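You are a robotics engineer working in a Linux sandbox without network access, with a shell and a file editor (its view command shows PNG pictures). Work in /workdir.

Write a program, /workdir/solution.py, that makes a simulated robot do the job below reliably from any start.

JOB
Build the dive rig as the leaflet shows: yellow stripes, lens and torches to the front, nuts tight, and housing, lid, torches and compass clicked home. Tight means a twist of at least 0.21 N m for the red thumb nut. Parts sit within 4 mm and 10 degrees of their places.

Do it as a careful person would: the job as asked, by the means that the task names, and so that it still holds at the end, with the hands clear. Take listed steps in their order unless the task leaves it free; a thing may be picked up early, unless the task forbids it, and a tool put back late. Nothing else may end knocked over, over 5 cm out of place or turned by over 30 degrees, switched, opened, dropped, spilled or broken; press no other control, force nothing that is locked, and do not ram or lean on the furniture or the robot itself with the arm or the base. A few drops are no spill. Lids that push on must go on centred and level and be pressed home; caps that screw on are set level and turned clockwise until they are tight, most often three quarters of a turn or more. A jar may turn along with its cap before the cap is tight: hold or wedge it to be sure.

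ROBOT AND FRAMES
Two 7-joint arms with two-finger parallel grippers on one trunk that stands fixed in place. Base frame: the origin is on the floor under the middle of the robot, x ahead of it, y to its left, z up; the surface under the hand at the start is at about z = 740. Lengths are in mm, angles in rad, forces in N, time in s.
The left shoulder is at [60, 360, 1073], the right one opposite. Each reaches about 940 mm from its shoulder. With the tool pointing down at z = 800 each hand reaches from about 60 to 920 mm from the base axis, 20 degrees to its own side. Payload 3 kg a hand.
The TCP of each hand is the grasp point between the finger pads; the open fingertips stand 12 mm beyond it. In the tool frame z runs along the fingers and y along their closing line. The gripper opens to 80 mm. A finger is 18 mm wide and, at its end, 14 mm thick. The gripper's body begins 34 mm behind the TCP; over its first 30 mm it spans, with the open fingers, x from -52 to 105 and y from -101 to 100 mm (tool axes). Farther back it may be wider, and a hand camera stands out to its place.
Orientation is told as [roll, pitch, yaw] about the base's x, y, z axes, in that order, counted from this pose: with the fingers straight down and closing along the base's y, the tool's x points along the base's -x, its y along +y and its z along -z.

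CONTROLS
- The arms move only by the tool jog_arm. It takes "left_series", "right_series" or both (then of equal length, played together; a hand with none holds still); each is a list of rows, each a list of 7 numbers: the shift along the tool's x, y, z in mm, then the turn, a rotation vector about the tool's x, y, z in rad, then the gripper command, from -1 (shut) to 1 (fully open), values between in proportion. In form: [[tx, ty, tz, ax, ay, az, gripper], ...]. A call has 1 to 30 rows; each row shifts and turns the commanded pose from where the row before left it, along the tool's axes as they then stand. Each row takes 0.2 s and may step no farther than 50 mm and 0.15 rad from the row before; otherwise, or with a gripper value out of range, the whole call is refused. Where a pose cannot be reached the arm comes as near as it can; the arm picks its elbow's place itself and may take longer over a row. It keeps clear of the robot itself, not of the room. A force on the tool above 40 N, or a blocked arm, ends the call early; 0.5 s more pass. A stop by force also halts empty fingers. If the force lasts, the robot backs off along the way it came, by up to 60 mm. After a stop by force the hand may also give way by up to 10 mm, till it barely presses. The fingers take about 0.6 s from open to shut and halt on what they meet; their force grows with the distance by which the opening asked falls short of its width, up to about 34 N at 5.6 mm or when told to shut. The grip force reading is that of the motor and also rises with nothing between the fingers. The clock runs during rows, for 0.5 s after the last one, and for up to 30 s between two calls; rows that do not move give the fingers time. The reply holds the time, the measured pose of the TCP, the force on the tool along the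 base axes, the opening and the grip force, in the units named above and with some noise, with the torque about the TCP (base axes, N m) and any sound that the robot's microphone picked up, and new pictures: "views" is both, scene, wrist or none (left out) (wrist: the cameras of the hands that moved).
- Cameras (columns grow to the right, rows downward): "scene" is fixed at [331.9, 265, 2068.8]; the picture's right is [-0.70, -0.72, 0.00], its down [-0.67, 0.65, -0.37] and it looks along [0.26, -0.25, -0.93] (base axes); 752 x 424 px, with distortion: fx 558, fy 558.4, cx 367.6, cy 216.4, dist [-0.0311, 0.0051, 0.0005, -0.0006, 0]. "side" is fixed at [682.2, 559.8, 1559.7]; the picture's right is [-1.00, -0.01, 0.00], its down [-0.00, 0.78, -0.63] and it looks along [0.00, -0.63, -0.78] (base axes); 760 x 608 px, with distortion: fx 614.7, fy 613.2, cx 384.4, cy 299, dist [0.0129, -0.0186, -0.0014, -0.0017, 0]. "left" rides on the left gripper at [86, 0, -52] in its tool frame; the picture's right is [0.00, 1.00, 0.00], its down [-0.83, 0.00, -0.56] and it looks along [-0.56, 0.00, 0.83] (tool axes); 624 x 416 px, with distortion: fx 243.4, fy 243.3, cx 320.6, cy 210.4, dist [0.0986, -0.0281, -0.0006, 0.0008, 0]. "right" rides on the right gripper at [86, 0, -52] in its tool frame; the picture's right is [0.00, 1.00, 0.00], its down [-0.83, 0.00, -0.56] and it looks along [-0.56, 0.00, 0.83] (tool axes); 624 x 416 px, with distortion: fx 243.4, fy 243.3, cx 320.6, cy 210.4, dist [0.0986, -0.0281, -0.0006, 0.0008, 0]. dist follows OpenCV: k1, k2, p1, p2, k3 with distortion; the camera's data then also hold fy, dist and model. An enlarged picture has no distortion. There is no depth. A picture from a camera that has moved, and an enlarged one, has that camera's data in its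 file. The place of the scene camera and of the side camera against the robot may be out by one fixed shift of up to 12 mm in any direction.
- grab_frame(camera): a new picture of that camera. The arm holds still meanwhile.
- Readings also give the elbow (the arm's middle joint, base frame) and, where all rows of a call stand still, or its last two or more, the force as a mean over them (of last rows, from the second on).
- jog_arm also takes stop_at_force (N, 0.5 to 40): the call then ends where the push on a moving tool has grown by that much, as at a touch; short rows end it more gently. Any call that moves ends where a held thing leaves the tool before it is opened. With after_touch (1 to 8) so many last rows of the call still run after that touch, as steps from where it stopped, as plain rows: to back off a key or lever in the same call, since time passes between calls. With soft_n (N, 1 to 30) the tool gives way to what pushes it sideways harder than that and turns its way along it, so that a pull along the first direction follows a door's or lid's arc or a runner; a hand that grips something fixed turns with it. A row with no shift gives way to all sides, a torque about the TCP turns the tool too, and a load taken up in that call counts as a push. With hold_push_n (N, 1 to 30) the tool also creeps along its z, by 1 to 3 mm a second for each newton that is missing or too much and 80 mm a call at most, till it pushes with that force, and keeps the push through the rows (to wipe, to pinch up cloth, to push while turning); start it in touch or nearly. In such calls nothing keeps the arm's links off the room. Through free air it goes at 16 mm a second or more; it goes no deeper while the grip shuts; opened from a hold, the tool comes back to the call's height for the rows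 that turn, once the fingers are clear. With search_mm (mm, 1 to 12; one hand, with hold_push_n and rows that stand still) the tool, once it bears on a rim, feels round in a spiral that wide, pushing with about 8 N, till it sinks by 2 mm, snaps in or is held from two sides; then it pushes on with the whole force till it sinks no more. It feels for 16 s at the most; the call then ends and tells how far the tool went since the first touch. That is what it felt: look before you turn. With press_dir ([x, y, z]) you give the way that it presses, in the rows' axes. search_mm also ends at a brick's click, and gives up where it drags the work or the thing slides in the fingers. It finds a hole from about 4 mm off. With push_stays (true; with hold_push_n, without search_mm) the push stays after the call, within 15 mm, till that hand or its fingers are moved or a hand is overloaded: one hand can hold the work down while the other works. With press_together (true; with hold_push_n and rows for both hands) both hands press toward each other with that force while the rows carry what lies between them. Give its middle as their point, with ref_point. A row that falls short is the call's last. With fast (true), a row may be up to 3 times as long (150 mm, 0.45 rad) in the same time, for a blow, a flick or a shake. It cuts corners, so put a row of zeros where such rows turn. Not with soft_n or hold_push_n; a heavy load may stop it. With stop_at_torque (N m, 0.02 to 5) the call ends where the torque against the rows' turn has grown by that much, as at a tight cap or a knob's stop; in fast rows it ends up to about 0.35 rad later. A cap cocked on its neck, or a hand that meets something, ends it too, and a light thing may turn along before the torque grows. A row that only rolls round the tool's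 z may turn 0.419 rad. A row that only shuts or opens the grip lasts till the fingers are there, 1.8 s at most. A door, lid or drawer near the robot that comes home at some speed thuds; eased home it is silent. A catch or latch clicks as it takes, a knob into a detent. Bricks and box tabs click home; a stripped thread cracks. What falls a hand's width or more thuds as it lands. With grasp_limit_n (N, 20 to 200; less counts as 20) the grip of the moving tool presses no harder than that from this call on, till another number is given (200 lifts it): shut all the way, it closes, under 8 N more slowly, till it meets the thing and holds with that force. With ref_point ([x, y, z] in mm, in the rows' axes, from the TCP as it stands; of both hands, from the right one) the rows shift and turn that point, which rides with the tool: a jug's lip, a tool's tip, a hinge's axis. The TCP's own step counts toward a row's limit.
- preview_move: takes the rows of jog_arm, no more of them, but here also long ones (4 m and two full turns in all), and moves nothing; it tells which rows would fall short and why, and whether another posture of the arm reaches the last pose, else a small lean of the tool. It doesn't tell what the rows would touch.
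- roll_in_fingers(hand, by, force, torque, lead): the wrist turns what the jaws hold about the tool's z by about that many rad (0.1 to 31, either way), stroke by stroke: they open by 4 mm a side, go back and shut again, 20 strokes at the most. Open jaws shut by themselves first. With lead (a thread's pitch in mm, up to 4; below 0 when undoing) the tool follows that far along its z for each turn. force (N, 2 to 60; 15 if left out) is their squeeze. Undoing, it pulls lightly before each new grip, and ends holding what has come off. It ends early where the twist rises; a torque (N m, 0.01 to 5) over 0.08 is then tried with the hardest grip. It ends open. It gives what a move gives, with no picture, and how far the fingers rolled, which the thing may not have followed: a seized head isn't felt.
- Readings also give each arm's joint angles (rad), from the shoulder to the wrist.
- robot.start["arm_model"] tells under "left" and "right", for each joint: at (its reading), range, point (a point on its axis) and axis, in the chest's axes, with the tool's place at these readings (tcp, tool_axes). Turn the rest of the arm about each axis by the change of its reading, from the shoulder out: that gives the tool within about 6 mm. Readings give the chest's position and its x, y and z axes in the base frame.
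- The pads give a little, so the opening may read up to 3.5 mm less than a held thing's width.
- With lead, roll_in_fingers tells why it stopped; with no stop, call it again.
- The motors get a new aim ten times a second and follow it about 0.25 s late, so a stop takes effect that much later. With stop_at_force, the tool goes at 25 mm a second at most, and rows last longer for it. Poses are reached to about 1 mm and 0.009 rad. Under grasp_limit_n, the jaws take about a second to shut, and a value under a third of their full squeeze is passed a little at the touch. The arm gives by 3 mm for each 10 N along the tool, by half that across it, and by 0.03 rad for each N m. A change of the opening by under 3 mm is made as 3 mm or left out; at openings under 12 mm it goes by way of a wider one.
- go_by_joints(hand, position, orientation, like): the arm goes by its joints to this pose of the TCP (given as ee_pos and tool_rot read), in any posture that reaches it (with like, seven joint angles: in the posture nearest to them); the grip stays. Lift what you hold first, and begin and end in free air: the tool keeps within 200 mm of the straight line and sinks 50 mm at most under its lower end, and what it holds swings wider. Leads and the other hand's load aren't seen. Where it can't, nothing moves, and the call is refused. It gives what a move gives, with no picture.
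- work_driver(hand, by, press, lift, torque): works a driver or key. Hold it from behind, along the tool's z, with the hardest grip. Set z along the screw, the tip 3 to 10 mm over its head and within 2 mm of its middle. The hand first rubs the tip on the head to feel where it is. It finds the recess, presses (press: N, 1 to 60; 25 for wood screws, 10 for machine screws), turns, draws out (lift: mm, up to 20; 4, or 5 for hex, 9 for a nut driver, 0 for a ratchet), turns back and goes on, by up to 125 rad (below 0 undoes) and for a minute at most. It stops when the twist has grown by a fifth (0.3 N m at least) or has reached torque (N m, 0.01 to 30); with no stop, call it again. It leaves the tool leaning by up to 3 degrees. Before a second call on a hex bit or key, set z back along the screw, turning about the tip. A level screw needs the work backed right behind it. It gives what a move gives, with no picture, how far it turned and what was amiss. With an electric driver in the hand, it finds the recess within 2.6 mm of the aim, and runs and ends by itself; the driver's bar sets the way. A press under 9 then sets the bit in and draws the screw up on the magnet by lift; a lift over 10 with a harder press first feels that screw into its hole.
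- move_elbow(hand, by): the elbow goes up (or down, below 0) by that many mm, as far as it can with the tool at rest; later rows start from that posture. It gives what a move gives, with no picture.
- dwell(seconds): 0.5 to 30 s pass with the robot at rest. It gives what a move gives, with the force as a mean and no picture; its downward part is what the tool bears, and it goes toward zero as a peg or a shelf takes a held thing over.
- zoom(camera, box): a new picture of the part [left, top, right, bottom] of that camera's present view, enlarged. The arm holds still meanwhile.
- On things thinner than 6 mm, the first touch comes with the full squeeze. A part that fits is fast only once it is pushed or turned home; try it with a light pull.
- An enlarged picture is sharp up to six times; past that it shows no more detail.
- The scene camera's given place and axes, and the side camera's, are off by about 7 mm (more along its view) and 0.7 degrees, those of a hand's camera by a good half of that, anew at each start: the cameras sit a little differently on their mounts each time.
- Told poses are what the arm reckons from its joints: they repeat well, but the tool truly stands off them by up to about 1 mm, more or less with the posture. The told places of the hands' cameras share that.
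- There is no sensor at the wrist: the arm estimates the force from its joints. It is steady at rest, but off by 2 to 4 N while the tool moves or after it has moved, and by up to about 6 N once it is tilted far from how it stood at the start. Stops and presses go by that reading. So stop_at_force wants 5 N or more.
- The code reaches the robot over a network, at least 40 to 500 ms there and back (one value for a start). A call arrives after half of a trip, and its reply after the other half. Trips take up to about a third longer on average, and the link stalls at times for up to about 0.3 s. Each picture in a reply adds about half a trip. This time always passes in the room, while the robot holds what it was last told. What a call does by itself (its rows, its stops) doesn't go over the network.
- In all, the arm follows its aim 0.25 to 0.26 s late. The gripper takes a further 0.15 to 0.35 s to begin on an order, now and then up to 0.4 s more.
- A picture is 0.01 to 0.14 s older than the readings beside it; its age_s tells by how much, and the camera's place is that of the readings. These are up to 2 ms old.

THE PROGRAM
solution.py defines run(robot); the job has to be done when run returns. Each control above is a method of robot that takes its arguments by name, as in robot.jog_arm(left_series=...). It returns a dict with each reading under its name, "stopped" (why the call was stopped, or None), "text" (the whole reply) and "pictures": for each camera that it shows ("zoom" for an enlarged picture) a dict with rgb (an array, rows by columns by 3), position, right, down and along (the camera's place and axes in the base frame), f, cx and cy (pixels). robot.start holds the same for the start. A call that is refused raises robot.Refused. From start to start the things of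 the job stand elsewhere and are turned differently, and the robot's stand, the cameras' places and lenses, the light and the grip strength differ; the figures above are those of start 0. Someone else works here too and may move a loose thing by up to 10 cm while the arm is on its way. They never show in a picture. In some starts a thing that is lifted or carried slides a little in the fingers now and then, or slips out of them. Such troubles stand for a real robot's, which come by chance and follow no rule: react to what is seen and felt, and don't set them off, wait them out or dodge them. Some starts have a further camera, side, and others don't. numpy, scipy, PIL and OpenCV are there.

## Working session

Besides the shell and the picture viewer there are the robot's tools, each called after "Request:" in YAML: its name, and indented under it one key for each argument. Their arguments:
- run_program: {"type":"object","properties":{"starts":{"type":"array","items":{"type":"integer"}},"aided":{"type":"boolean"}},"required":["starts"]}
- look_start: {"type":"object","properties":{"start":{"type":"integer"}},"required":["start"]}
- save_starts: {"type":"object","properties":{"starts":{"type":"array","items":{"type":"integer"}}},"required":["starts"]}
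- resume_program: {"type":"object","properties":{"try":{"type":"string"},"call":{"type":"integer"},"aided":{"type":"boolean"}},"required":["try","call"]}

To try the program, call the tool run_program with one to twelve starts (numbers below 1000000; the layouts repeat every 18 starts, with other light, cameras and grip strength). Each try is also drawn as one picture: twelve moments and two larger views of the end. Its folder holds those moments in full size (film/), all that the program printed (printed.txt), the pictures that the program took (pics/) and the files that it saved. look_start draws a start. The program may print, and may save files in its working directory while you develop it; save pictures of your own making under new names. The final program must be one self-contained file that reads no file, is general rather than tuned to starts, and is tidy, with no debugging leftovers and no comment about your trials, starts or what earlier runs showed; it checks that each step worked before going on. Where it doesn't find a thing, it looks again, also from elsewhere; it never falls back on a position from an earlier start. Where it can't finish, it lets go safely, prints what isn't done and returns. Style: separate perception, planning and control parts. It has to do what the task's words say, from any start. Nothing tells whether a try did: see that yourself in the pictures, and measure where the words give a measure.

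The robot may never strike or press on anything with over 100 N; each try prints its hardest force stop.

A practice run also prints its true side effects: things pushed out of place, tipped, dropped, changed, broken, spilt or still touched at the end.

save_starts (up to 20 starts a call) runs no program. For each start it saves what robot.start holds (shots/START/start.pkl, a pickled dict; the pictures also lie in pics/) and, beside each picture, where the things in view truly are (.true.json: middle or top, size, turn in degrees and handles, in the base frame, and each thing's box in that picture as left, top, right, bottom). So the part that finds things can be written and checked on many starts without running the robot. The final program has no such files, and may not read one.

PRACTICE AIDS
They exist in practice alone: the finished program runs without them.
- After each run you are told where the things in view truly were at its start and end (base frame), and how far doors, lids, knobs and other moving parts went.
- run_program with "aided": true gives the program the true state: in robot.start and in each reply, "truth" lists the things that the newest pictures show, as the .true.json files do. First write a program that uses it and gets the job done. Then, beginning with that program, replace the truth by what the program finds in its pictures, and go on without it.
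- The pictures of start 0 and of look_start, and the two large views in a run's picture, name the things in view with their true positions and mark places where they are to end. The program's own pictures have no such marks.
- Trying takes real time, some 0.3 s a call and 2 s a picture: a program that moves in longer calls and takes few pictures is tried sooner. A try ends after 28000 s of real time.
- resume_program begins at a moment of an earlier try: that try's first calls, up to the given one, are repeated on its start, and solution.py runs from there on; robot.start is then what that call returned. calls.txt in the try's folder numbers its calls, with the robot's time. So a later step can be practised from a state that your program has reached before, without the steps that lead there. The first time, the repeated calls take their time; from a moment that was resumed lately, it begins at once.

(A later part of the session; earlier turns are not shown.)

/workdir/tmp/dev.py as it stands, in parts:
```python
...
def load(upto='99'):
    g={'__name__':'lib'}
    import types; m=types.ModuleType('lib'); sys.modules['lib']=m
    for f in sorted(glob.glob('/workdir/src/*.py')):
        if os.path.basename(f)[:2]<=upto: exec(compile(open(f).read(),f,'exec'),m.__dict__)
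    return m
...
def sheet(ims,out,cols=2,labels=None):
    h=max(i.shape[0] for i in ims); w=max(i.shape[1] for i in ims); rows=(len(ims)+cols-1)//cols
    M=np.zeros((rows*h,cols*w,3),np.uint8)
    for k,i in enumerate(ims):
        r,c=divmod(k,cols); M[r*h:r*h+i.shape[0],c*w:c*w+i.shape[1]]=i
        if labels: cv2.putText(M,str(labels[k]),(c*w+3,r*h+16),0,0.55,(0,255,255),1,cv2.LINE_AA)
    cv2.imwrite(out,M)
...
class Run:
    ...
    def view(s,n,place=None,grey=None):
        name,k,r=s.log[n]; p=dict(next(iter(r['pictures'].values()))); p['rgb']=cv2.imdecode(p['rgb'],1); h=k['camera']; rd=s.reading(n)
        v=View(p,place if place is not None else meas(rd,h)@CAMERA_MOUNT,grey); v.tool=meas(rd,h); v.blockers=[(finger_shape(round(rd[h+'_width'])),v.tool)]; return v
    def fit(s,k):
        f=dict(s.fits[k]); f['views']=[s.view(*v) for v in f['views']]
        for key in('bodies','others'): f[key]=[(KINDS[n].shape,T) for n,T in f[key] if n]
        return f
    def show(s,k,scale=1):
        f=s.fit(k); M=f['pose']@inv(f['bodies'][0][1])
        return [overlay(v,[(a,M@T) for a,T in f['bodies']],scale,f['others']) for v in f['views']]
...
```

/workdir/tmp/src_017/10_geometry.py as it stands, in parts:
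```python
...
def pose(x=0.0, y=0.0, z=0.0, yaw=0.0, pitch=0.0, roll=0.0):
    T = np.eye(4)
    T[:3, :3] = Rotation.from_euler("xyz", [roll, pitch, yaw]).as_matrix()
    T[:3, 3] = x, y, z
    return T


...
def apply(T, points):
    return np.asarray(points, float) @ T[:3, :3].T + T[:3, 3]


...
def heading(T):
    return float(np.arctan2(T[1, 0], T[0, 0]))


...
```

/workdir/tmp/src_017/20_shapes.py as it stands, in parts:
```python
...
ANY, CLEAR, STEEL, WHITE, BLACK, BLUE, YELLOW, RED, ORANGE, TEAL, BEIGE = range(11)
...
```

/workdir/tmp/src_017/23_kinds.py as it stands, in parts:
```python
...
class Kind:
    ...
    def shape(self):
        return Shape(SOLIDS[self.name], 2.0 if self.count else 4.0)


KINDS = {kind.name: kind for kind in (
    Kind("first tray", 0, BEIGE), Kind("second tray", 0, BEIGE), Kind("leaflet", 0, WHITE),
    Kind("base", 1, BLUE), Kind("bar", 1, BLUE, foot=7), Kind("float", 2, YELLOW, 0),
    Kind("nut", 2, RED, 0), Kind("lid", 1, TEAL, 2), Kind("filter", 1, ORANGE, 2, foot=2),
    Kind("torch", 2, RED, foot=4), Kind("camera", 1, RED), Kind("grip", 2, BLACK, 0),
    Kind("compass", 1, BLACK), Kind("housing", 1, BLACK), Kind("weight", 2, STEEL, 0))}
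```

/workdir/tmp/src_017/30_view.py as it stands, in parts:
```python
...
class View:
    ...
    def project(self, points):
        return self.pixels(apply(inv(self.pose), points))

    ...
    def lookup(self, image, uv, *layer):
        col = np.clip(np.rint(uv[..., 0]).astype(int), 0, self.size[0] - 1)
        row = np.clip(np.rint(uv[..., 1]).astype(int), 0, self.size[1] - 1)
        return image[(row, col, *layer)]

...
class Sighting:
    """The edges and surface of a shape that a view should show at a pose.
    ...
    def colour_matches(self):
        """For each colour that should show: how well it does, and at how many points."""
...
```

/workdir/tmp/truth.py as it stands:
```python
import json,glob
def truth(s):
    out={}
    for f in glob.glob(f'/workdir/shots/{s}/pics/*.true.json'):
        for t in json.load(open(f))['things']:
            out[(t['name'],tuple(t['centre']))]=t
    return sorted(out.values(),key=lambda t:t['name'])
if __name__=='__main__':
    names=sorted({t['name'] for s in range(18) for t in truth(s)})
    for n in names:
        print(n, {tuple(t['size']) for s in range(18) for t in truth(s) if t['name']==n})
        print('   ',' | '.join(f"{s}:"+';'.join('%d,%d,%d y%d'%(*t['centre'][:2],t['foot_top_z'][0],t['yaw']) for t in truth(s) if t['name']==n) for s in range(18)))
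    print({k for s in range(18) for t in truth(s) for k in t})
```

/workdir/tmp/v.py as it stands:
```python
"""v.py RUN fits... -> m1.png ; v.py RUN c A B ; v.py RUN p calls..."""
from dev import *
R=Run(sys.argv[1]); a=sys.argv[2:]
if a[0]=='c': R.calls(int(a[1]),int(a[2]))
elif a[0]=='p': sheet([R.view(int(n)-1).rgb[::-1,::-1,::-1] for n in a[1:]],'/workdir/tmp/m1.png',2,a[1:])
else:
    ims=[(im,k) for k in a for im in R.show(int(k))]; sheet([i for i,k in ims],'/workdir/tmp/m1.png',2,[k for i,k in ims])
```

```bash
cd /workdir/tmp && cat > t25.py <<'E'
from dev import *
np.set_printoptions(precision=2,suppress=True,linewidth=200)
import glob
for d in sorted(glob.glob('/workdir/runs/01[89]*')):
    R=Run(os.path.basename(d)); 
    st=pickle.load(open(d+'/states.pkl','rb'))
    fx=list(st.values())[0]['fix'] if st else pickle.load(open(d+'/drops.pkl','rb'))[1]
    print(d[-12:],[T[:2,3].round() for n,T in fx])
    for h,s in(('right',-1),('left',1)):
        prev=None
        for n,(nm,k,r) in enumerate(R.log):
            if h+'_elbow' not in r: continue
            if prev is not None and s*r[h+'_elbow'][1]>450 and s*(r[h+'_elbow'][1]-prev[h+'_elbow'][1])>30:
                for q in (prev,r): print('  ',h[0],n+1,np.array(q[h+'_ee_pos']).round(),q[h+'_tool_rot'],'elbow',np.array(q[h+'_elbow']).round(),np.array(q[h+'_joint angles']))
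            prev=r
E
python t25.py | cut -c1-170 | head -70
```

```text
s/018_start1 [array([724., 292.]), array([ 721., -289.]), array([902., -52.])]
   r 243 [474.   2. 903.] [-0.011, 0.005, 1.574] elbow [ 158. -233. 1357.] [ 1.11  0.27 -0.39  2.22  0.15  0.67 -0.95]
   r 243 [ 338. -399. 1062.] [0.002, 0.002, -0.003] elbow [-134. -478. 1308.] [ 0.38 -0.99 -0.47  2.83 -0.4   1.28  0.24]
s/018_start2 [array([670., 287.]), array([ 670., -286.]), array([853., -54.])]
s/018_start3 [array([662., 245.]), array([ 671., -339.]), array([ 849., -100.])]
   r 42 [417. -10. 835.] [0.0, 0.23, -1.567] elbow [ 181. -245. 1354.] [0.72 0.28 0.08 2.47 0.56 0.27 1.83]
   r 42 [ 339. -399. 1060.] [-0.002, 0.002, -0.003] elbow [-132. -476. 1310.] [ 0.38 -0.98 -0.47  2.83 -0.41  1.27  0.23]
   r 222 [ 613. -110. 1011.] [0.0, 0.25, 0.002] elbow [ 223. -255. 1336.] [ 0.74  0.39 -0.4   1.69  0.24  1.33  0.26]
   r 222 [ 338. -399. 1060.] [0.002, -0.002, -0.004] elbow [-134. -475. 1309.] [ 0.37 -0.99 -0.47  2.83 -0.4   1.26  0.23]
   r 230 [ 612. -330. 1009.] [0.0, 0.253, 0.004] elbow [ 208. -312. 1360.] [ 0.63  0.27 -0.63  1.9   0.16  1.28 -0.07]
   r 230 [ 339. -399. 1060.] [-0.002, 0.0, -0.007] elbow [-132. -483. 1307.] [ 0.4  -0.99 -0.49  2.83 -0.42  1.28  0.26]
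   r 238 [ 431. -110. 1011.] [0.006, 0.246, 0.003] elbow [ 106. -344. 1396.] [ 0.85 -0.11 -0.3   2.33  0.11  1.13  0.5 ]
   r 238 [ 340. -400. 1061.] [-0.002, 0.003, 0.0] elbow [-130. -486. 1307.] [ 0.41 -0.99 -0.5   2.82 -0.43  1.28  0.26]
   r 246 [ 433. -330. 1010.] [-0.002, 0.246, -0.002] elbow [  50. -427. 1393.] [ 0.68 -0.37 -0.59  2.52 -0.18  1.18  0.24]
   r 246 [ 340. -400. 1060.] [0.005, 0.002, 0.0] elbow [-130. -486. 1307.] [ 0.41 -0.99 -0.5   2.82 -0.43  1.28  0.25]
   r 254 [ 612. -110. 1009.] [-0.001, 0.248, 0.003] elbow [ 220. -248. 1335.] [ 0.81  0.4  -0.47  1.69  0.27  1.33  0.24]
   r 254 [ 340. -400. 1062.] [-0.004, 0.002, -0.004] elbow [-130. -489. 1305.] [ 0.42 -1.   -0.5   2.82 -0.44  1.29  0.27]
   r 262 [ 612. -329. 1010.] [0.002, 0.246, 0.004] elbow [ 207. -303. 1359.] [ 0.73  0.28 -0.74  1.91  0.2   1.28 -0.09]
   r 262 [ 340. -401. 1061.] [-0.003, 0.007, 0.002] elbow [-128. -498. 1302.] [ 0.45 -1.01 -0.53  2.81 -0.46  1.3   0.28]
   r 270 [ 433. -110. 1009.] [0.0, 0.249, -0.003] elbow [ 110. -345. 1395.] [ 0.95 -0.11 -0.4   2.32  0.1   1.13  0.51]
   r 270 [ 340. -400. 1061.] [0.0, 0.002, 0.004] elbow [-128. -501. 1300.] [ 0.46 -1.01 -0.54  2.82 -0.47  1.3   0.28]
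   r 278 [ 433. -331. 1010.] [-0.004, 0.25, -0.005] elbow [  53. -440. 1390.] [ 0.78 -0.39 -0.68  2.52 -0.22  1.19  0.28]
   r 278 [ 340. -400. 1060.] [0.0, 0.0, 0.002] elbow [-128. -502. 1299.] [ 0.46 -1.02 -0.55  2.82 -0.47  1.3   0.29]
   r 286 [ 613. -110. 1011.] [0.003, 0.248, 0.0] elbow [ 218. -244. 1334.] [ 0.84  0.41 -0.52  1.69  0.29  1.34  0.23]
   r 286 [ 339. -400. 1060.] [0.003, 0.0, 0.0] elbow [-128. -509. 1295.] [ 0.48 -1.03 -0.56  2.82 -0.49  1.31  0.31]
   r 294 [ 613. -330. 1010.] [-0.002, 0.246, 0.002] elbow [ 207. -293. 1357.] [ 0.81  0.31 -0.83  1.9   0.23  1.29 -0.12]
   r 294 [ 340. -399. 1061.] [-0.002, 0.005, -0.002] elbow [-124. -516. 1293.] [ 0.51 -1.04 -0.58  2.81 -0.51  1.33  0.33]
   r 302 [ 432. -111. 1010.] [0.002, 0.246, 0.002] elbow [ 111. -350. 1395.] [ 1.04 -0.12 -0.49  2.33  0.08  1.13  0.52]
   r 302 [ 339. -400. 1061.] [0.0, 0.002, -0.002] elbow [-125. -518. 1291.] [ 0.52 -1.04 -0.58  2.81 -0.52  1.33  0.34]
   r 310 [ 433. -330. 1010.] [0.002, 0.246, -0.004] elbow [  54. -455. 1386.] [ 0.86 -0.42 -0.76  2.52 -0.26  1.2   0.31]
   r 310 [ 340. -400. 1060.] [0.0, 0.003, 0.003] elbow [-124. -519. 1292.] [ 0.52 -1.04 -0.59  2.81 -0.52  1.33  0.33]
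   r 318 [ 613. -110. 1011.] [-0.004, 0.248, -0.005] elbow [ 214. -230. 1330.] [ 0.95  0.44 -0.65  1.68  0.35  1.36  0.2 ]
   r 318 [ 341. -402. 1059.] [0.004, 0.002, 0.006] elbow [-123. -524. 1289.] [ 0.54 -1.05 -0.61  2.81 -0.53  1.33  0.34]
   r 326 [ 612. -330. 1011.] [0.002, 0.244, 0.0] elbow [ 206. -277. 1353.] [ 0.93  0.36 -0.97  1.9   0.29  1.3  -0.16]
   r 326 [ 341. -399. 1061.] [-0.007, 0.0, -0.003] elbow [-119. -535. 1282.] [ 0.58 -1.07 -0.63  2.81 -0.56  1.36  0.39]
   r 334 [ 431. -110. 1010.] [0.003, 0.249, 0.004] elbow [ 114. -354. 1395.] [ 1.16 -0.13 -0.6   2.33  0.07  1.14  0.53]
   r 334 [ 339. -400. 1061.] [-0.002, -0.004, -0.002] elbow [-120. -539. 1278.] [ 0.59 -1.09 -0.64  2.81 -0.57  1.36  0.39]
s/018_start5 [array([732., 337.]), array([ 721., -243.]), array([901., -18.])]
s/019_start4 [array([672., 292.]), array([ 669., -289.]), array([850., -51.])]
   r 194 [ 452. -389.  891.] [0.003, 0.004, -3.042] elbow [ 108. -370. 1396.] [ 0.08 -0.11 -0.17  2.75 -0.04  0.49 -3.28]
   r 194 [ 451. -390.  890.] [0.009, 0.002, -3.042] elbow [  84. -571. 1321.] [ 1.29 -0.69 -1.5   2.67 -1.02  0.84 -2.6 ]
   r 214 [ 621. -281.  778.] [0.007, -0.004, 0.002] elbow [ 273. -213. 1272.] [ 0.79  0.7  -0.61  2.09  0.75  0.58 -0.36]
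   r 214 [ 402. -300.  891.] [-0.002, 0.005, -0.042] elbow [  85. -462. 1382.] [ 1.07 -0.38 -1.03  2.85 -0.61  0.58  0.65]
   r 219 [ 438. -290.  890.] [-0.042, -0.6, -0.04] elbow [ 111. -428. 1388.] [ 1.15 -0.24 -1.13  2.79 -2.12  0.31  2.07]
   r 219 [ 432. -300.  970.] [-0.004, 0.248, 0.0] elbow [  97. -509. 1362.] [ 1.3  -0.54 -1.14  2.55 -0.46  1.15  0.54]
   r 223 [ 392. -210.  970.] [0.003, 0.248, 0.002] elbow [ 109. -490. 1369.] [ 1.4  -0.52 -1.02  2.61 -0.36  1.09  0.7 ]
   r 223 [ 391. -390.  970.] [0.002, 0.25, 0.002] elbow [  22. -556. 1332.] [ 1.01 -0.74 -1.08  2.66 -0.64  1.26  0.46]
   r 238 [ 526. -230.  940.] [0.0, 0.0, 0.019] elbow [ 179. -462. 1360.] [ 1.87 -0.43 -1.61  2.4  -0.6   0.82  0.68]
   r 238 [ 418. -204.  940.] [-0.002, -0.002, 0.017] elbow [ 123. -495. 1364.] [ 1.48 -0.53 -1.14  2.69 -0.68  0.81  0.89]
   r 244 [ 452. -125.  970.] [-0.002, 0.251, 0.0] elbow [ 190. -429. 1364.] [ 2.06 -0.41 -1.52  2.32 -0.31  1.08  0.77]
   r 244 [ 451. -305.  970.] [0.0, 0.249, -0.002] elbow [ 118. -532. 1345.] [ 1.44 -0.61 -1.28  2.48 -0.55  1.2   0.59]
   r 256 [ 767. -215.  818.] [0.0, 0.0, 0.026] elbow [ 366. -430. 1163.] [ 2.71 -1.12 -2.24  1.39 -0.93  1.08  0.61]
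   r 256 [ 384. -190.  940.] [-0.003, -0.003, 0.016] elbow [ 126. -531. 1343.] [ 1.52 -0.67 -1.13  2.75 -0.81  0.89  1.05]
   r 265 [ 381. -100.  970.] [-0.002, 0.251, -0.002] elbow [ 190. -468. 1353.] [ 1.96 -0.56 -1.31  2.47 -0.42  1.08  0.99]
   r 265 [ 379. -280.  970.] [0.0, 0.251, -0.002] elbow [  88. -586. 1307.] [ 1.36 -0.85 -1.14  2.67 -0.67  1.28  0.81]
   r 286 [466.   0. 970.] [0.003, 0.251, -0.002] elbow [ 281. -393. 1311.] [ 2.63 -0.66 -1.81  2.02 -0.49  1.18  1.06]
   r 286 [ 467. -180.  970.] [-0.004, 0.248, 0.005] elbow [ 200. -498. 1334.] [ 1.93 -0.62 -1.48  2.33 -0.54  1.19  0.83]
   r 292 [ 796. -137.  845.] [0.0, 0.004, 0.005] elbow [ 385. -374. 1106.] [ 2.86 -1.37 -1.96  1.05 -1.19  1.36  0.68]
   r 292 [ 768. -284.  866.] [0.004, -0.007, 0.03] elbow [ 346. -499. 1147.] [ 2.44 -1.25 -1.91  1.44 -1.19  1.29  0.6 ]
   r 309 [412.  60. 970.] [-0.004, 0.253, -0.005] elbow [ 344. -400. 1229.] [ 2.71 -1.04 -1.62  1.98 -0.83  1.36  1.43]
   r 309 [ 411. -120.  970.] [0.003, 0.248, 0.005] elbow [ 270. -556. 1228.] [ 2.1  -1.1  -1.41  2.37 -0.88  1.41  1.27]
   r 313 [522. -30. 970.] [0.0, 0.251, -0.002] elbow [ 340. -447. 1217.] [ 2.56 -1.08 -1.64  1.87 -0.87  1.47  1.19]
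   r 313 [ 586. -264.  903.] [0.175, 0.11, -0.002] elbow [ 246. -594. 1203.] [ 1.97 -1.11 -1.7   2.13 -1.02  1.18  0.8 ]
   l 76 [403. 299. 890.] [-0.004, -0.004, 3.023] elbow [  39.  214. 1364.] [-0.87 -0.5   1.22  2.83  0.8   0.67 -3.64]
   l 76 [402. 300. 890.] [0.159, -0.775, 3.016] elbow [ 210.  463. 1344.] [-1.02  0.44  1.11  2.34 -0.17  1.39 -2.89]
s/019_start6 [array([731., 245.]), array([ 721., -340.]), array([ 902., -112.])]
   r 253 [ 405. -208.  970.] [-0.002, 0.25, 0.0] elbow [  84. -404. 1396.] [ 0.96 -0.28 -0.58  2.58 -0.07  1.03  0.45]
   r 253 [ 404. -390.  969.] [0.0, 0.251, 0.002] elbow [  34. -458. 1383.] [ 0.7  -0.45 -0.78  2.65 -0.35  1.11  0.21]
   l 114 [643. 182. 808.] [-0.002, -0.005, -1.578] elbow [ 326.  429. 1250.] [-0.47  0.81  0.8   1.93 -0.83  0.77 -0.77]
   l 114 [440. 190. 940.] [-0.002, 0.009, -3.007] elbow [ 166.  522. 1336.] [-1.42  0.65  1.8   2.59 -0.85  0.92 -1.98]
```

View /workdir/runs/019_start7/film.png

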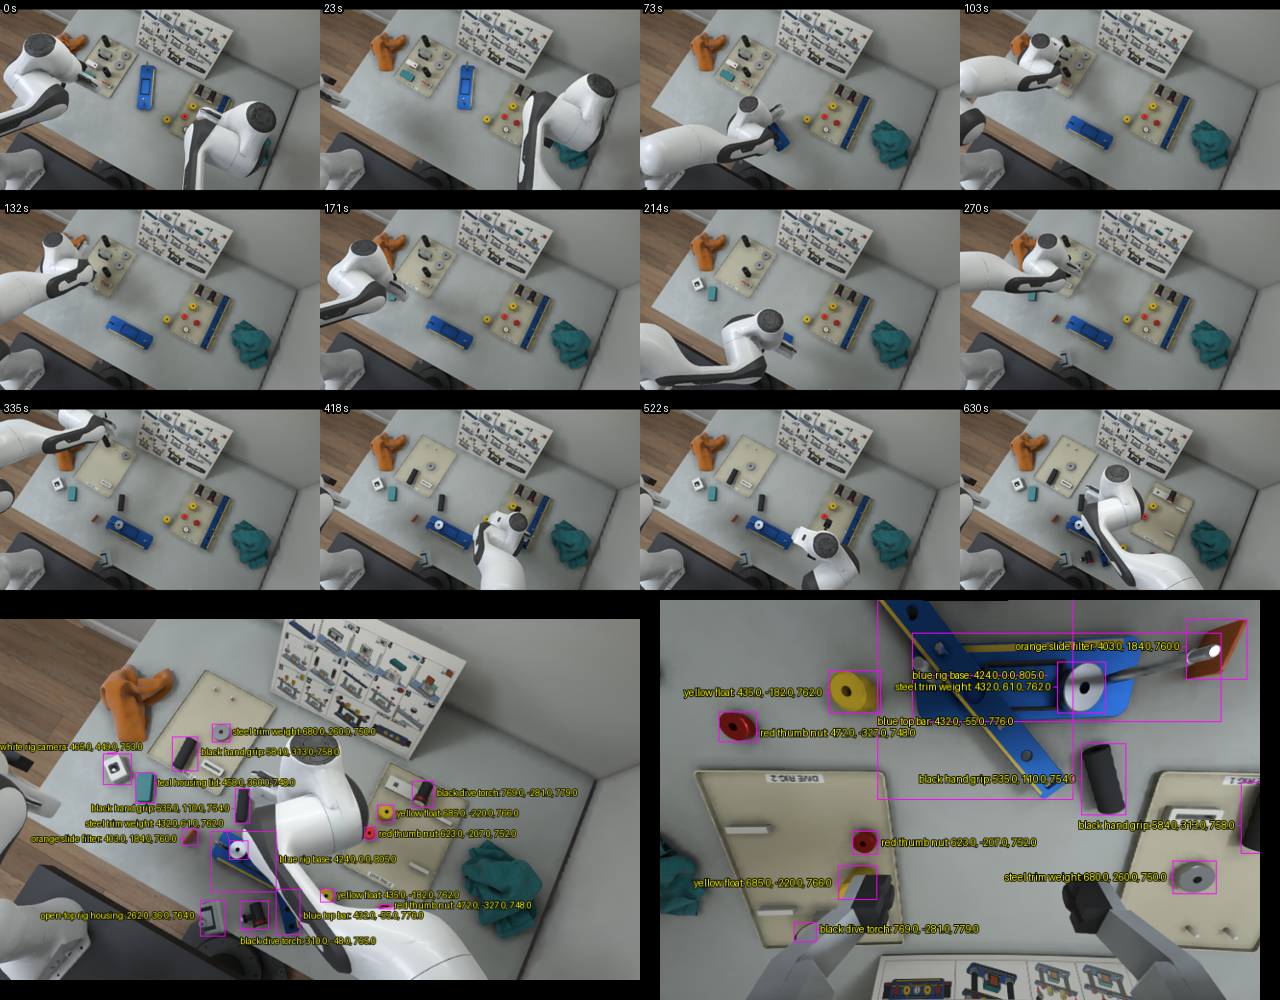

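```bash
cd /workdir && grep -n "left the tool\|TROUBLE\|GAVE\|thud" runs/018*/trace.txt | cut -c1-190 | head -50; grep -h "^\[[0-9]*\] held" runs/018*/trace.txt | sed 's/ @.*//' | awk '{split($NF,a,/[=,]/); if (a[2]^2+a[4]^2>4 || a[6]^2>0.0009) print}' | head -30
```

```text
runs/018_start1/trace.txt:199:[242] TROUBLE the bar is not home
runs/018_start1/trace.txt:271:[414] TROUBLE the nut does not get tight
runs/018_start1/trace.txt:274:[448] TROUBLE no nut was found
runs/018_start1/trace.txt:275:[480] TROUBLE no nut was found
runs/018_start1/trace.txt:276:[512] TROUBLE no nut was found
runs/018_start1/trace.txt:277:[544] TROUBLE no nut was found
runs/018_start1/trace.txt:278:GAVE UP no nut was found
runs/018_start2/trace.txt:23:[58] TROUBLE no base was found
runs/018_start2/trace.txt:24:[90] TROUBLE no base was found
runs/018_start2/trace.txt:214:[331] TROUBLE the hand met something on its way to the bar
runs/018_start2/trace.txt:222:[343]    ! jog_arm 651.70 stopped in row 4 (right hand): the held thing left the tool; the commanded pose is now the measured one | 
runs/018_start2/trace.txt:223:[343] TROUBLE the right arm did not get through (stopped in row 4 (right hand): the held thing left the tool; the commanded pose is now the measured one)
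runs/018_start2/trace.txt:289:[472] TROUBLE the bar could not be taken
runs/018_start2/trace.txt:349:[592] TROUBLE the bar could not be taken
runs/018_start2/trace.txt:354:[600]    ! jog_arm 1069.20 stopped in row 4 (right hand): the held thing left the tool; the commanded pose is now the measured one | 
runs/018_start2/trace.txt:355:[600] TROUBLE the nut did not come up with the hand
runs/018_start2/trace.txt:356:GAVE UP the nut did not come up with the hand
runs/018_start3/trace.txt:189:[210]    ! jog_arm 390.70 stopped in row 6 (left hand): the held thing left the tool; the commanded pose is now the measured one | 
runs/018_start3/trace.txt:190:[210] TROUBLE the left arm did not get through (stopped in row 6 (left hand): the held thing left the tool; the commanded pose is now the measured one)
runs/018_start3/trace.txt:191:[245] TROUBLE no grip was found
runs/018_start3/trace.txt:192:[277] TROUBLE no grip was found
runs/018_start3/trace.txt:193:[309] TROUBLE no grip was found
runs/018_start3/trace.txt:194:[341] TROUBLE no grip was found
runs/018_start3/trace.txt:195:GAVE UP no grip was found
runs/018_start5/trace.txt:50:[56] TROUBLE the housing has slid too far in the fingers
runs/018_start5/trace.txt:266:[361] TROUBLE the nut does not get tight
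runs/018_start5/trace.txt:304:[400] TROUBLE the nut does not go in
runs/018_start5/trace.txt:340:[443] TROUBLE the nut does not go in
runs/018_start5/trace.txt:376:[486] TROUBLE the nut does not go in
runs/018_start5/trace.txt:412:[529] TROUBLE the nut does not go in
runs/018_start5/trace.txt:413:GAVE UP the nut does not go in
[182] held grip #213 e0.89 c1.00 n324 in1.0 x=-3.24,-0.082,1.4,-0.003,0.025,-0
[128] held camera #204 e0.68 c0.95 n223 in1.0 x=-0.11,-0.11,3.74,0.001,0.06,0.001
[143] held grip #210 e0.87 c1.00 n162 in1.0 x=-4.8,-0.043,1.43,-0.006,0.024,-0
[159] held housing #219 e0.60 c0.92 n1030 in1.0 x=-6.23,-0.11,14.2,-0,0.008,0.003
[292] held grip #283 e0.86 c1.00 n328 in1.0 x=-3.09,-0.011,1.83,-0.003,0.023,0
[313] held grip #291 e0.88 c1.00 n322 in1.0 x=-3.05,-0.006,1.86,0.011,0.024,-0
[191] held grip #238 e0.89 c1.00 n324 in1.0 x=-3.21,-0.035,1.7,-0.005,0.023,0
[231] held grip #264 e0.92 c1.00 n278 in1.0 x=-2.7,-0.11,2.11,-0.003,0.022,0
[252] held grip #272 e0.88 c1.00 n310 in1.0 x=-3.24,-0.11,2.59,-0.014,0.025,-0
```

```bash
cd /workdir/tmp && cat > t26.py <<'E'
from dev import *
np.set_printoptions(precision=1,suppress=True,linewidth=200)
for name in ('019_start4','019_start6','019_start7','019_start8'):
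    R=Run(name); last=[]
    print(name)
    seen={}
    for n,(nm,k,r) in enumerate(R.log):
        tr=r.get('truth') or []
        tr=tr['things'] if isinstance(tr,dict) else tr
        for q in tr:
            c=np.array(q['centre'],float); L=seen.setdefault(q['name'],[])
            if not any(norm(c-x)<3 for x,_ in L): L.append((c,n+1))
    for k,L in seen.items(): print('  ',k[:18],' '.join('%d:(%d,%d,%d)'%(n,*c) for c,n in L))
print(q)
E
python t26.py | cut -c1-220
```

```text
019_start4
   blue rig base 1:(625,-5,805) 34:(625,-5,825) 35:(422,2,826) 37:(422,-2,815) 38:(423,-2,805)
   steel trim weight 1:(771,222,750) 1:(705,225,750) 138:(770,223,769) 139:(477,90,933) 140:(472,92,933) 141:(493,103,933)
   black hand grip 1:(760,343,786) 1:(649,232,786) 117:(760,342,806) 118:(383,190,924) 119:(406,190,934) 120:(392,169,934) 121:(142,189,60)
   white rig camera 1:(763,133,762) 50:(763,133,782) 51:(492,357,869) 52:(452,390,870) 53:(462,390,871) 54:(471,412,871) 55:(408,468,753)
   orange slide filte 1:(583,233,766) 96:(583,233,786) 97:(476,211,914) 98:(456,215,921) 99:(464,238,921) 100:(170,342,226) 101:(-383,236,2)
   blue top bar 1:(626,-407,767)
   yellow float 1:(798,-137,762) 1:(686,-250,766)
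   open-top rig housi 1:(700,341,763)
   teal housing lid 1:(575,345,752) 73:(575,345,772) 74:(441,309,861) 75:(402,299,881) 76:(395,299,884) 77:(380,318,884) 78:(361,146,748)
   red thumb nut 1:(623,-205,752) 1:(622,-283,752)
   black dive torch 1:(766,-216,779) 1:(768,-284,779)
019_start6
   blue rig base 1:(717,-74,805) 34:(717,-74,824) 35:(481,1,835) 37:(481,2,815) 38:(480,1,805)
   steel trim weight 1:(603,93,746) 1:(752,205,750) 156:(752,205,770) 157:(482,29,932) 159:(459,92,932) 160:(475,56,763) 199:(603,93,766) 200:(441,390,882) 202:(451,325,883) 203:(432,357,746)
   black hand grip 1:(836,270,786) 1:(820,68,782) 134:(836,270,805) 135:(542,90,903) 136:(517,93,908) 137:(512,116,908) 138:(549,82,761) 177:(820,67,801) 178:(560,300,900) 179:(529,295,907) 180:(507,305,907) 181:(681,297
   white rig camera 1:(694,295,766) 50:(694,296,787) 51:(512,390,874) 53:(558,437,874) 54:(534,411,762)
   orange slide filte 1:(643,184,766) 113:(643,184,785) 114:(443,190,917) 115:(458,191,926) 116:(451,168,925) 117:(460,158,742) 203:(460,149,742)
   blue top bar 1:(723,-407,771) 358:(723,-407,791) 359:(552,-299,896) 361:(540,-365,897) 362:(547,-325,774)
   yellow float 1:(813,-188,762) 1:(744,-301,766) 264:(744,-300,786) 265:(520,-215,926) 266:(513,-213,928) 267:(496,-230,929) 268:(359,-165,758) 314:(813,-189,781) 315:(580,-105,911) 316:(535,-89,927) 318:(601,-90,925) 3
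   open-top rig housi 1:(757,295,763) 92:(757,295,783) 93:(529,219,922) 94:(540,218,932) 95:(550,240,932) 96:(469,247,776) 97:(504,234,764)
   teal housing lid 1:(632,296,752) 71:(632,296,772) 72:(463,301,897) 74:(426,244,897) 75:(440,339,748) 203:(434,211,748)
   red thumb nut 1:(684,-243,752) 1:(673,-325,752) 243:(673,-324,772) 244:(462,-300,883) 246:(397,-291,883) 247:(415,-299,755)
   black dive torch 1:(819,-263,779) 1:(819,-331,779) 286:(819,-331,799) 287:(441,-189,919) 288:(429,-185,928) 289:(406,-192,928) 290:(525,-173,755) 336:(819,-263,800) 337:(480,-30,925) 338:(469,-29,929) 339:(465,-53,928
019_start7
   blue rig base 1:(670,39,805) 35:(670,39,825) 36:(442,6,834) 37:(424,1,833) 39:(424,1,815) 40:(424,0,806)
   steel trim weight 1:(772,219,750) 1:(706,221,750) 158:(706,220,770) 159:(425,30,932) 161:(442,95,933) 162:(431,61,762) 201:(772,218,771) 202:(680,260,750)
   black hand grip 1:(781,341,786) 1:(634,248,786) 137:(634,248,807) 138:(478,90,902) 140:(445,147,903) 141:(535,109,754) 179:(781,341,806) 180:(494,300,868) 181:(466,304,880) 182:(491,308,881) 183:(584,313,758)
   white rig camera 1:(639,340,766) 52:(639,340,786) 53:(457,391,873) 54:(454,390,872) 55:(465,456,872) 56:(465,449,753)
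   orange slide filte 1:(585,230,766) 116:(585,230,785) 117:(395,188,917) 118:(385,190,918) 119:(448,171,917) 120:(403,185,760)
   blue top bar 1:(673,-357,771) 292:(674,-356,792) 293:(478,-90,946) 295:(438,-38,945) 296:(432,-55,776)
   yellow float 1:(685,-220,766) 1:(565,-135,762) 250:(565,-135,770) 251:(463,-215,915) 253:(421,-164,915) 254:(435,-182,762)
   open-top rig housi 1:(720,316,763) 95:(720,315,783) 96:(470,210,924) 97:(478,217,929) 98:(454,223,929) 99:(262,36,764)
   teal housing lid 1:(577,342,752) 73:(576,343,771) 74:(436,307,866) 75:(404,300,880) 76:(408,303,880) 77:(402,279,880) 78:(458,360,748)
   red thumb nut 1:(623,-207,752) 1:(623,-275,752) 229:(623,-275,772) 230:(405,-301,883) 231:(408,-301,886) 233:(472,-327,748)
   black dive torch 1:(769,-213,779) 1:(769,-281,779) 271:(769,-213,799) 272:(384,-190,919) 274:(433,-145,921) 275:(311,-45,755) 296:(310,-48,755)
019_start8
   blue rig base 1:(640,-55,805) 34:(640,-54,825) 35:(423,0,908) 37:(423,1,816) 38:(423,1,805)
   steel trim weight 1:(756,108,750) 1:(644,117,750) 134:(644,117,770) 135:(477,91,932) 136:(482,91,934) 137:(504,81,934) 138:(515,67,751)
   black hand grip 1:(777,241,786) 1:(605,39,782) 113:(777,241,806) 114:(382,191,930) 116:(317,184,930) 117:(356,188,782) 155:(605,39,802) 156:(421,32,905) 157:(440,39,909) 158:(417,32,910) 159:(326,-69,754)
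   white rig camera 1:(635,235,766) 50:(635,235,786) 51:(456,391,886) 52:(452,390,886) 53:(387,399,886) 54:(414,386,762)
   orange slide filte 1:(585,123,766) 92:(585,123,786) 93:(460,216,918) 95:(410,257,917) 96:(443,209,742)
   blue top bar 1:(705,-496,769) 330:(704,-496,789) 331:(382,-391,893) 332:(385,-391,893) 333:(363,-401,894) 334:(337,-371,757)
   yellow float 1:(704,-343,766) 1:(771,-226,762) 225:(704,-343,787) 226:(463,-214,927) 227:(454,-219,931) 228:(470,-237,932) 229:(568,-219,757) 288:(771,-227,782) 289:(424,-31,928) 291:(397,31,927) 292:(550,-19,757)
   open-top rig housi 1:(698,235,763)
   teal housing lid 1:(573,235,752) 71:(573,235,772) 72:(403,299,883) 74:(397,277,883) 75:(359,321,748)
   red thumb nut 1:(623,-307,752) 1:(637,-378,752) 204:(637,-378,773) 205:(404,-300,884) 207:(467,-320,883) 208:(451,-315,748) 267:(623,-307,772) 268:(480,-90,933) 269:(476,-89,935) 270:(488,-110,935) 271:(417,-69,760)
   black dive torch 1:(769,-313,779) 1:(769,-381,779) 246:(769,-381,799) 247:(383,-190,920) 249:(450,-195,920) 250:(361,-196,768) 309:(769,-313,799) 310:(493,-301,873) 312:(516,-362,874) 313:(499,-329,771)
{'name': 'black dive torch', 'centre': [361.0, -196.0, 768.0], 'size': [36.0, 56.0, 62.0], 'yaw': -83.0, 'tilt': 90, 'foot_top_z': [740.0, 796.0]}
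```

```bash
cd /workdir/tmp && python v.py 019_start6 c 300 307; grep -n "^\[30[1-6]\]" ../runs/019_start6/trace.txt | cut -c1-200; python v.py 018_start2 c 325 344;  grep -n "^\[3[23][0-9]\]\|^\[34[0-5]\]" ../runs/018_start2/trace.txt | cut -c1-200
```

```text
300 jog_ r 7 [-78.2 -71.4 130.7]  t 579.0 [684.0, -245.1, 828.4] [0.004, 0.002, 0.003] F [-1.4, -0.8, 1.6] M [-0.05, -0.1, 0.13] w 79.9 
302 jog_ r 2 [0. 0. 0.]  t 582.2 [684.0, -244.8, 828.5] [0.004, 0.002, 0.003] F [-1.3, -0.7, 1.4] M [-0.05, -0.09, 0.14] w 45.9 
303 jog_ r 8 [ 0.6  0.5 48. ] 9.0 t 585.0 [683.1, -243.8, 780.6] [0.004, 0.0, 0.003] F [-0.5, 0.1, 1.2] M [-0.16, 0.09, 0.12] w 45.9 
305 jog_ r 12 [-0.5 -0.1 22.1] 9.0 t 588.3 [682.9, -243.6, 761.5] [0.0, -0.002, -0.002] F [-3.4, -2.7, 7.4] M [0.24, -0.01, 0.17] w 45.9 
306 jog_ r 5 [ -0.1   0.  -70. ]  t 590.0 [683.3, -243.6, 828.9] [-0.005, 0.0, -0.004] F [0.2, 0.8, -1.8] M [-0.16, 0.02, -0.09] w 45.9 
307 jog_ r 11 [-87.5 101.7 -16.8]  t 594.1 [812.5, -189.2, 845.5] [0.0, 0.0, -1.047] F [-0.7, -1.7, -2.0] M [-0.01, -0.01, 0.03] w 45.9 
127:[301] confirm nut #332 e0.81 c0.99 n137 in1.0 x=0.046,-0.19,-0.024 @683.3,-244.2,744.0 y0.0 l0.00
128:[301] confirm torch #333 e0.65 c0.93 n346 in1.0 x=0.26,-0.19,-0.052,-0.001 @818.1,-264.7,747.9 y-90.2 l0.00
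129:[301] take nut right [ 683.29 -244.22  758.48    0.      0.      0.  ] 46 [ -1.5 -41.7]
130:[304] confirm nut #351 e0.83 c1.00 n125 in1.0 x=0.3,0.36,-0.021 @683.6,-243.9,744.0 y0.0 l0.00
131:[306] TROUBLE nut the hand met something on its way to the nut
325 jog_ r 25 [ -31.2 -205.4  211.6]  t 617.4 [651.7, -396.6, 848.9] [-0.002, -0.012, 2.988] F [1.3, 0.9, 0.6] M [-0.18, 0.16, 0.17] w 79.6 
327 jog_ r 2 [0. 0. 0.]  t 619.5 [651.9, -396.6, 848.9] [-0.002, -0.012, 2.988] F [1.3, 1.0, 0.6] M [-0.2, 0.15, 0.17] w 51.7 
328 jog_ r 10 [ 0.9  3.4 69.5] 9.0 t 623.1 [651.5, -395.9, 779.7] [-0.117, -0.038, 2.983] F [0.0, 0.5, 0.9] M [-0.05, 0.1, 0.2] w 51.7 
330 jog_ r 15 [ 2.5  4.5 18.5] 9.0 t 627.2 [652.1, -398.2, 762.7] [-0.258, -0.045, 2.983] F [-2.7, 1.3, 6.1] M [-0.25, 0.12, -0.02] w 51.3 
331 jog_ r 5 [ -3.1 -17.8 -67.6]  t 628.9 [651.9, -398.3, 830.4] [-0.262, -0.045, 2.985] F [0.1, 1.1, 0.8] M [-0.12, 0.15, -0.01] w 51.7 
332 jog_ r 7 [  0.3  -8.3 -29. ]  t 632.4 [653.5, -397.9, 860.3] [-0.267, -0.181, 3.013] F [1.8, -0.1, 1.5] M [0.02, 0.26, 0.22] w 51.7 
334 jog_ r 2 [0. 0. 0.]  t 634.5 [653.4, -397.9, 860.3] [-0.267, -0.18, 3.013] F [1.5, -0.2, 1.4] M [0.03, 0.23, 0.22] w 42.8 
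335 jog_ r 11 [13.6 18.7 72.4] 9.0 t 638.4 [653.8, -397.8, 784.8] [-0.251, -0.194, 3.019] F [-0.2, -0.4, 0.8] M [-0.07, 0.09, 0.23] w 42.8 
337 jog_ r 12 [ 3.5  5.8 20.2] 9.0 t 641.9 [653.0, -397.9, 763.3] [-0.258, -0.178, 3.021] F [0.9, 0.5, 1.8] M [-0.12, 0.15, 0.07] w 42.8 
338 jog_ r 2 [0. 0. 0.]  t 643.5 [652.9, -397.9, 763.3] [-0.256, -0.18, 3.021] F [0.1, 0.8, 2.1] M [-0.18, -0.12, 0.13] w 35.7 
339 jog_ r 4 [ -3.6  -5.  -19. ]  t 645.0 [652.2, -397.8, 782.6] [-0.258, -0.18, 3.021] F [0.9, 0.3, -1.1] M [0.0, 0.2, -0.13] w 35.7 
340 jog_ r 20 [-358.  -189.8  -31.2]  t 649.8 [526.1, -0.1, 909.6] [0.004, -0.157, 1.585] F [0.9, 0.8, -0.6] M [-0.09, 0.12, 0.14] w 35.5 
343 jog_ r 8 [ -2.7 210.5   1.8]  t 651.7 [442.9, 0.3, 909.0] [-0.002, -0.152, 1.578] F [1.4, -1.6, 0.7] M [0.23, 0.32, 0.26] w 0.0 STOP
344 jog_ r 2 [0. 0. 0.]  t 652.8 [442.9, 0.3, 909.0] [0.002, -0.152, 1.578] F [0.9, -1.4, 0.9] M [0.2, 0.23, 0.28] w 0.0 
205:[323] rig #295 e0.69 c0.86 n757 in1.0 x=-0.3,-0.27,-0.1,0.001 @420.6,0.7,738.6 y-89.6 l0.00
206:[323] seated grip #296 e0.83 c1.00 n312 in1.0 x=0.055,-0.6,0.077,0,-0.005 @421.5,-91.9,762.7 y0.4 l0.00
207:[323] ===== 8_bar t=601.2 cpu 63
208:[323] plan bar True 4.30 0.00
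209:[326] confirm bar #297 e0.71 c0.82 n567 in0.8 x=-0.63,-0.1,0.082,0.12,0.034,-0.006 @650.8,-394.8,745.9 y-9.1 l0.12
210:[326] confirm float #298 e0.94 c1.00 n172 in1.0 x=1.67,0.19,-0.27 @691.6,-275.6,743.7 y0.0 l0.00
211:[326] confirm nut #299 e0.80 c1.00 n129 in1.0 x=1.92,-0.21,-0.1 @624.3,-275.7,743.9 y0.0 l0.00
212:[326] take bar right [ 651.09 -396.17  757.31    2.98   -0.04   -0.12] 52 [  0.7 -32.6]
213:[329] confirm bar #300 e0.72 c0.92 n504 in0.8 x=1.99,-1.17,3.38,0.15,-0.003,-0.001 @653.1,-394.2,749.5 y-9.2 l0.27
214:[331] TROUBLE the hand met something on its way to the bar
215:[331] plan bar True 10.10 0.00
216:[333] confirm bar #301 e0.75 c0.91 n565 in0.8 x=-0.46,0.16,-1.22,-0.024,0,0 @652.6,-394.0,748.3 y-9.2 l0.24
217:[333] confirm float #302 e0.92 c1.00 n171 in1.0 x=0.19,0.3,-0.24 @691.8,-275.3,743.8 y0.0 l0.00
218:[333] confirm nut #303 e0.78 c0.98 n128 in1.0 x=0.11,0.39,-0.064 @624.4,-275.3,743.9 y0.0 l0.00
219:[333] take bar right [ 653.17 -397.58  762.3     3.02   -0.19   -0.24] 43 [  0.2 -22. ]
220:[336] confirm bar #304 e0.74 c0.92 n500 in0.8 x=0.049,-0.32,1.34,0.022,-0,-0.002 @652.7,-394.3,749.6 y-9.2 l0.26
221:[338] gripped 35.70 [-0.3  0.3 -0.2]
222:[343]    ! jog_arm 651.70 stopped in row 4 (right hand): the held thing left the tool; the commanded pose is now the measured one | 
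223:[343] TROUBLE the right arm did not get through (stopped in row 4 (right hand): the held thing left the tool; the commanded pose is now the measured one)
```

```bash
cd /workdir/tmp && head -24 ../runs/018_start2/trace.txt | cut -c1-150; cat > t27.py <<'E'
from dev import *
R=Run('018_start2')
for k,f in enumerate(R.fits[:60]):
    if f['bodies'][0][0]=='base': print(k,f['views'][0][0],round(f['score'],2),f['pose'][:3,3].round(),round(np.degrees(heading(f['pose']))))
ks=[k for k,f in enumerate(R.fits[:200]) if f['bodies'][0][0]=='base' and abs(f['pose'][1,3])<100][:4]
sheet([R.show(k)[0] for k in ks],'m1.png',2,ks)
E
python t27.py; grep -n "found base" ../runs/018_start2/trace.txt
```

```text
[8] mount [ 0.071  1.792 -3.912 -0.    -0.002  0.005] 0.97
[21] mount [-0.207  0.116  5.358 -0.    -0.003  0.001] 0.95
[26] first tray 0.9242267 #0 e0.70 c0.83 n700 in1.0 x=-0.18,0.053,0.007 @670.3,287.1,740.0 y-90.0 l0.00
[26] second tray 0.6506848 #1 e0.54 c0.63 n649 in1.0 x=2.21,-0.52,-0.002 @670.4,-286.1,740.0 y-89.7 l0.00
[26] leaflet #2 e0.91 c0.82 n679 in0.6 x=0.48,2.26,0.005 @852.6,-54.3,740.0 y-89.7 l0.00
[26] found bar #17 e0.72 c0.74 n622 in1.0 x=6.88,-1.02,-5.34,0.001,0.009,0.004 @651.7,-396.9,745.7 y-8.9 l0.01
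[26] found float #29 e0.86 c1.00 n184 in1.0 x=-0.56,-1.12,-0.033 @690.0,-208.0,744.0 y0.0 l0.00
[26] found float #28 e0.86 c1.00 n184 in1.0 x=-0.56,-0.28,-0.033 @689.9,-275.8,744.0 y0.0 l0.00
[26] found nut #35 e0.83 c0.98 n142 in1.0 x=-1.67,-1.45,-0.037 @622.2,-207.8,744.0 y0.0 l0.00
[26] found nut #34 e0.79 c1.00 n140 in1.0 x=-2.31,-1.06,-0.028 @622.4,-275.5,744.0 y0.0 l0.00
[26] found lid #39 e0.78 c0.93 n283 in1.0 x=-1.01,-0.37,-0.004,0.008 @572.0,336.3,744.0 y90.0 l0.00
[26] found filter #44 e0.65 c1.00 n125 in1.0 x=-1.6,1.27,-0.016,-0.01 @584.2,223.5,746.0 y89.8 l0.00
[26] found torch #49 e0.66 c0.91 n372 in1.0 x=0.02,-0.44,-0.083,-0.004 @767.3,-281.1,747.9 y-90.3 l0.00
[26] found torch #50 e0.67 c0.85 n343 in1.0 x=0.92,-0.59,-0.073,-0.026 @767.2,-213.3,747.9 y-90.0 l0.00
[26] found camera #51 e0.79 c1.00 n373 in1.0 x=-0.2,-0.52,0.02,0.024 @639.8,345.2,744.0 y91.8 l0.00
[26] found grip #58 e0.96 c0.99 n170 in1.0 x=-0.9,-0.7,-0.063 @680.2,137.4,739.9 y0.0 l0.00
[26] found grip #61 e0.90 c1.00 n114 in1.0 x=3.35,1.99,0.032 @798.7,334.9,744.0 y0.0 l0.00
[26] found compass #84 e0.75 c1.00 n48 in1.0 x=2.49,-0.26,-0.052,0.01 @812.1,-241.7,743.9 y103.4 l0.00
[26] found housing #106 e0.73 c1.00 n595 in1.0 x=0.28,-0.87,0.016,-0.006 @701.4,336.0,744.0 y-89.9 l0.00
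[26] found weight #124 e0.91 c0.99 n211 in1.0 x=0.92,-0.75,-0.046 @682.4,206.7,744.0 y0.0 l0.00
[26] found weight #125 e0.91 c0.98 n209 in1.0 x=0.9,0.1,-0.002 @771.5,221.4,744.0 y0.0 l0.00
[26] ===== base t=28.4 cpu 11
[58] TROUBLE no base was found
[90] TROUBLE no base was found
3 9 0.35 [617. -38. 740.] -135
4 9 0.17 [617. -39. 740.] 45
5 12 0.49 [643. -12. 740.] -135
6 12 0.22 [643. -12. 740.] 45
7 22 0.48 [643. -15. 740.] -135
8 22 0.19 [642. -15. 740.] 45
9 25 0.01 [ 472. -438.  740.] 38
10 25 0.01 [ 469. -436.  740.] -141
11 25 0.45 [642. -14. 740.] -135
12 25 0.18 [642. -14. 740.] 45
25:[102] found base #188 e0.72 c0.77 n656 in0.9 x=1.76,-1.94,-0.22,-0.001 @642.3,-10.7,739.8 y-134.8 l0.00
```

View /workdir/tmp/m1.png

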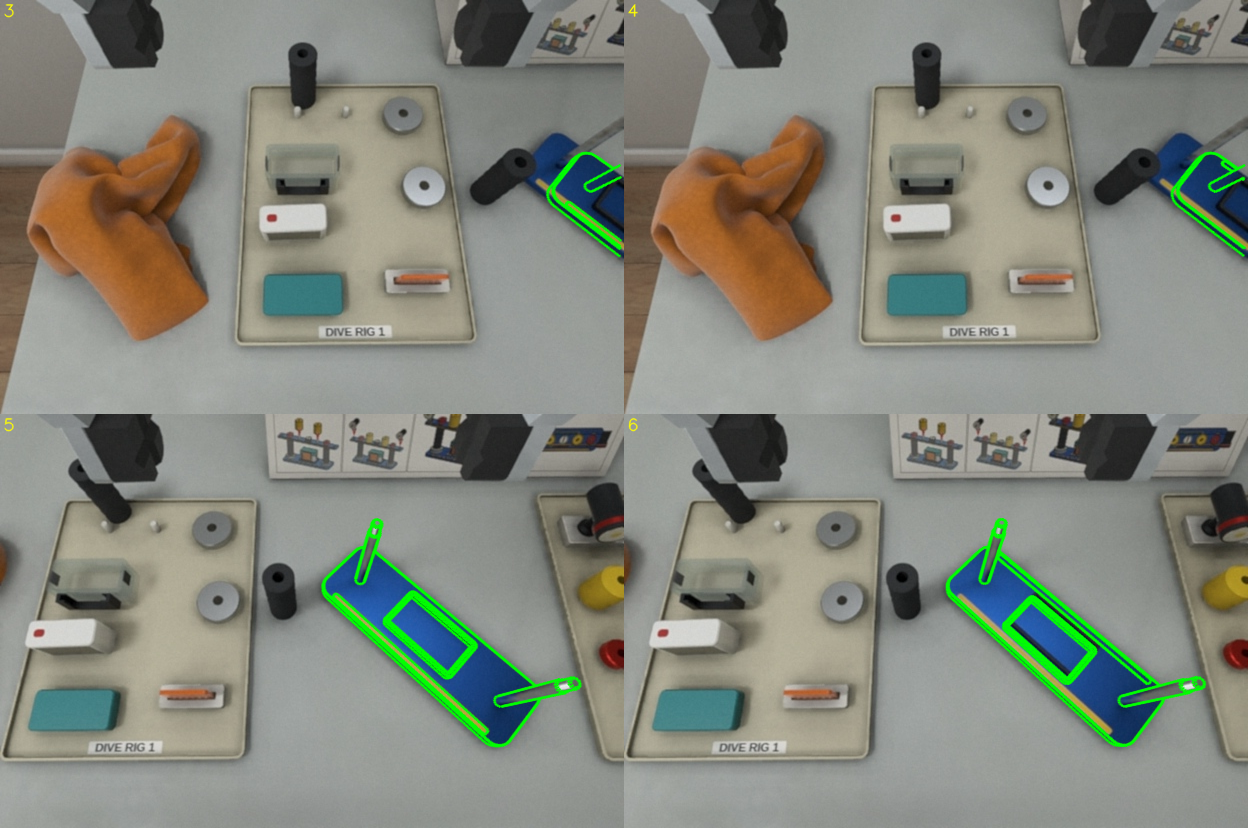

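```bash
cd /workdir/tmp && cat > t27.py <<'E'
from dev import *
R=Run('018_start2')
for k in (5,7,188):
    f=R.fit(k); v=f['views'][0]; sh=f['bodies'][0][0]; T=f['pose']
    s=Sighting(v,sh,inv(v.pose)@T); print(s.colour_matches().round(2).tolist())
    uv=v.project(apply(T,sh.surface[(sh.colour==YELLOW)&(sh.normal[:,2]>.5)])); hsv=v.lookup(cv2.cvtColor(v.balanced,cv2.COLOR_RGB2HSV),uv); print(np.percentile(hsv,[10,50,90],axis=0).round(2).T.tolist())
ims=[];labs=[]
for s in (4,6,7,8):
    R=Run(f'019_start{s}'); D,fx=pickle.load(open(R.dir+'/drops.pkl','rb'))
    for i,d in enumerate(D):
        v=R.view(*d['views'][0]); r=KINDS[d['name']].shape.radius*1.25; uv=v.project(d['spot'][None])[0]; k=v.focal[0]*r/norm(d['spot']-v.pose[:3,3])
        M=np.array([[-78/k,0,78+78/k*uv[0]],[0,-78/k,78+78/k*uv[1]]]); ims.append(cv2.warpAffine(v.rgb[:,:,::-1],M,(156,156),flags=cv2.INTER_AREA)); labs.append(f'{s}.{i} {d["name"]}')
sheet(ims,'m1.png',9,labs)
E
python t27.py
```

```text
[[0.72, 120.0], [0.09, 120.0], [0.9, 106.0], [0.89, 120.0]]
[[41.6, 43.45, 45.46], [0.36, 0.45, 0.58], [1.21, 1.25, 1.29]]
[[0.41, 29.0], [0.15, 40.0], [0.97, 52.0], [0.79, 14.0]]
[[42.28, 218.14, 226.85], [0.18, 0.75, 0.78], [0.4, 1.02, 1.25]]
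[[0.71, 69.0], [0.59, 120.0], [0.71, 95.0], [0.94, 120.0]]
[[43.9, 45.31, 46.56], [0.4, 0.5, 0.55], [0.92, 1.02, 1.08]]
```

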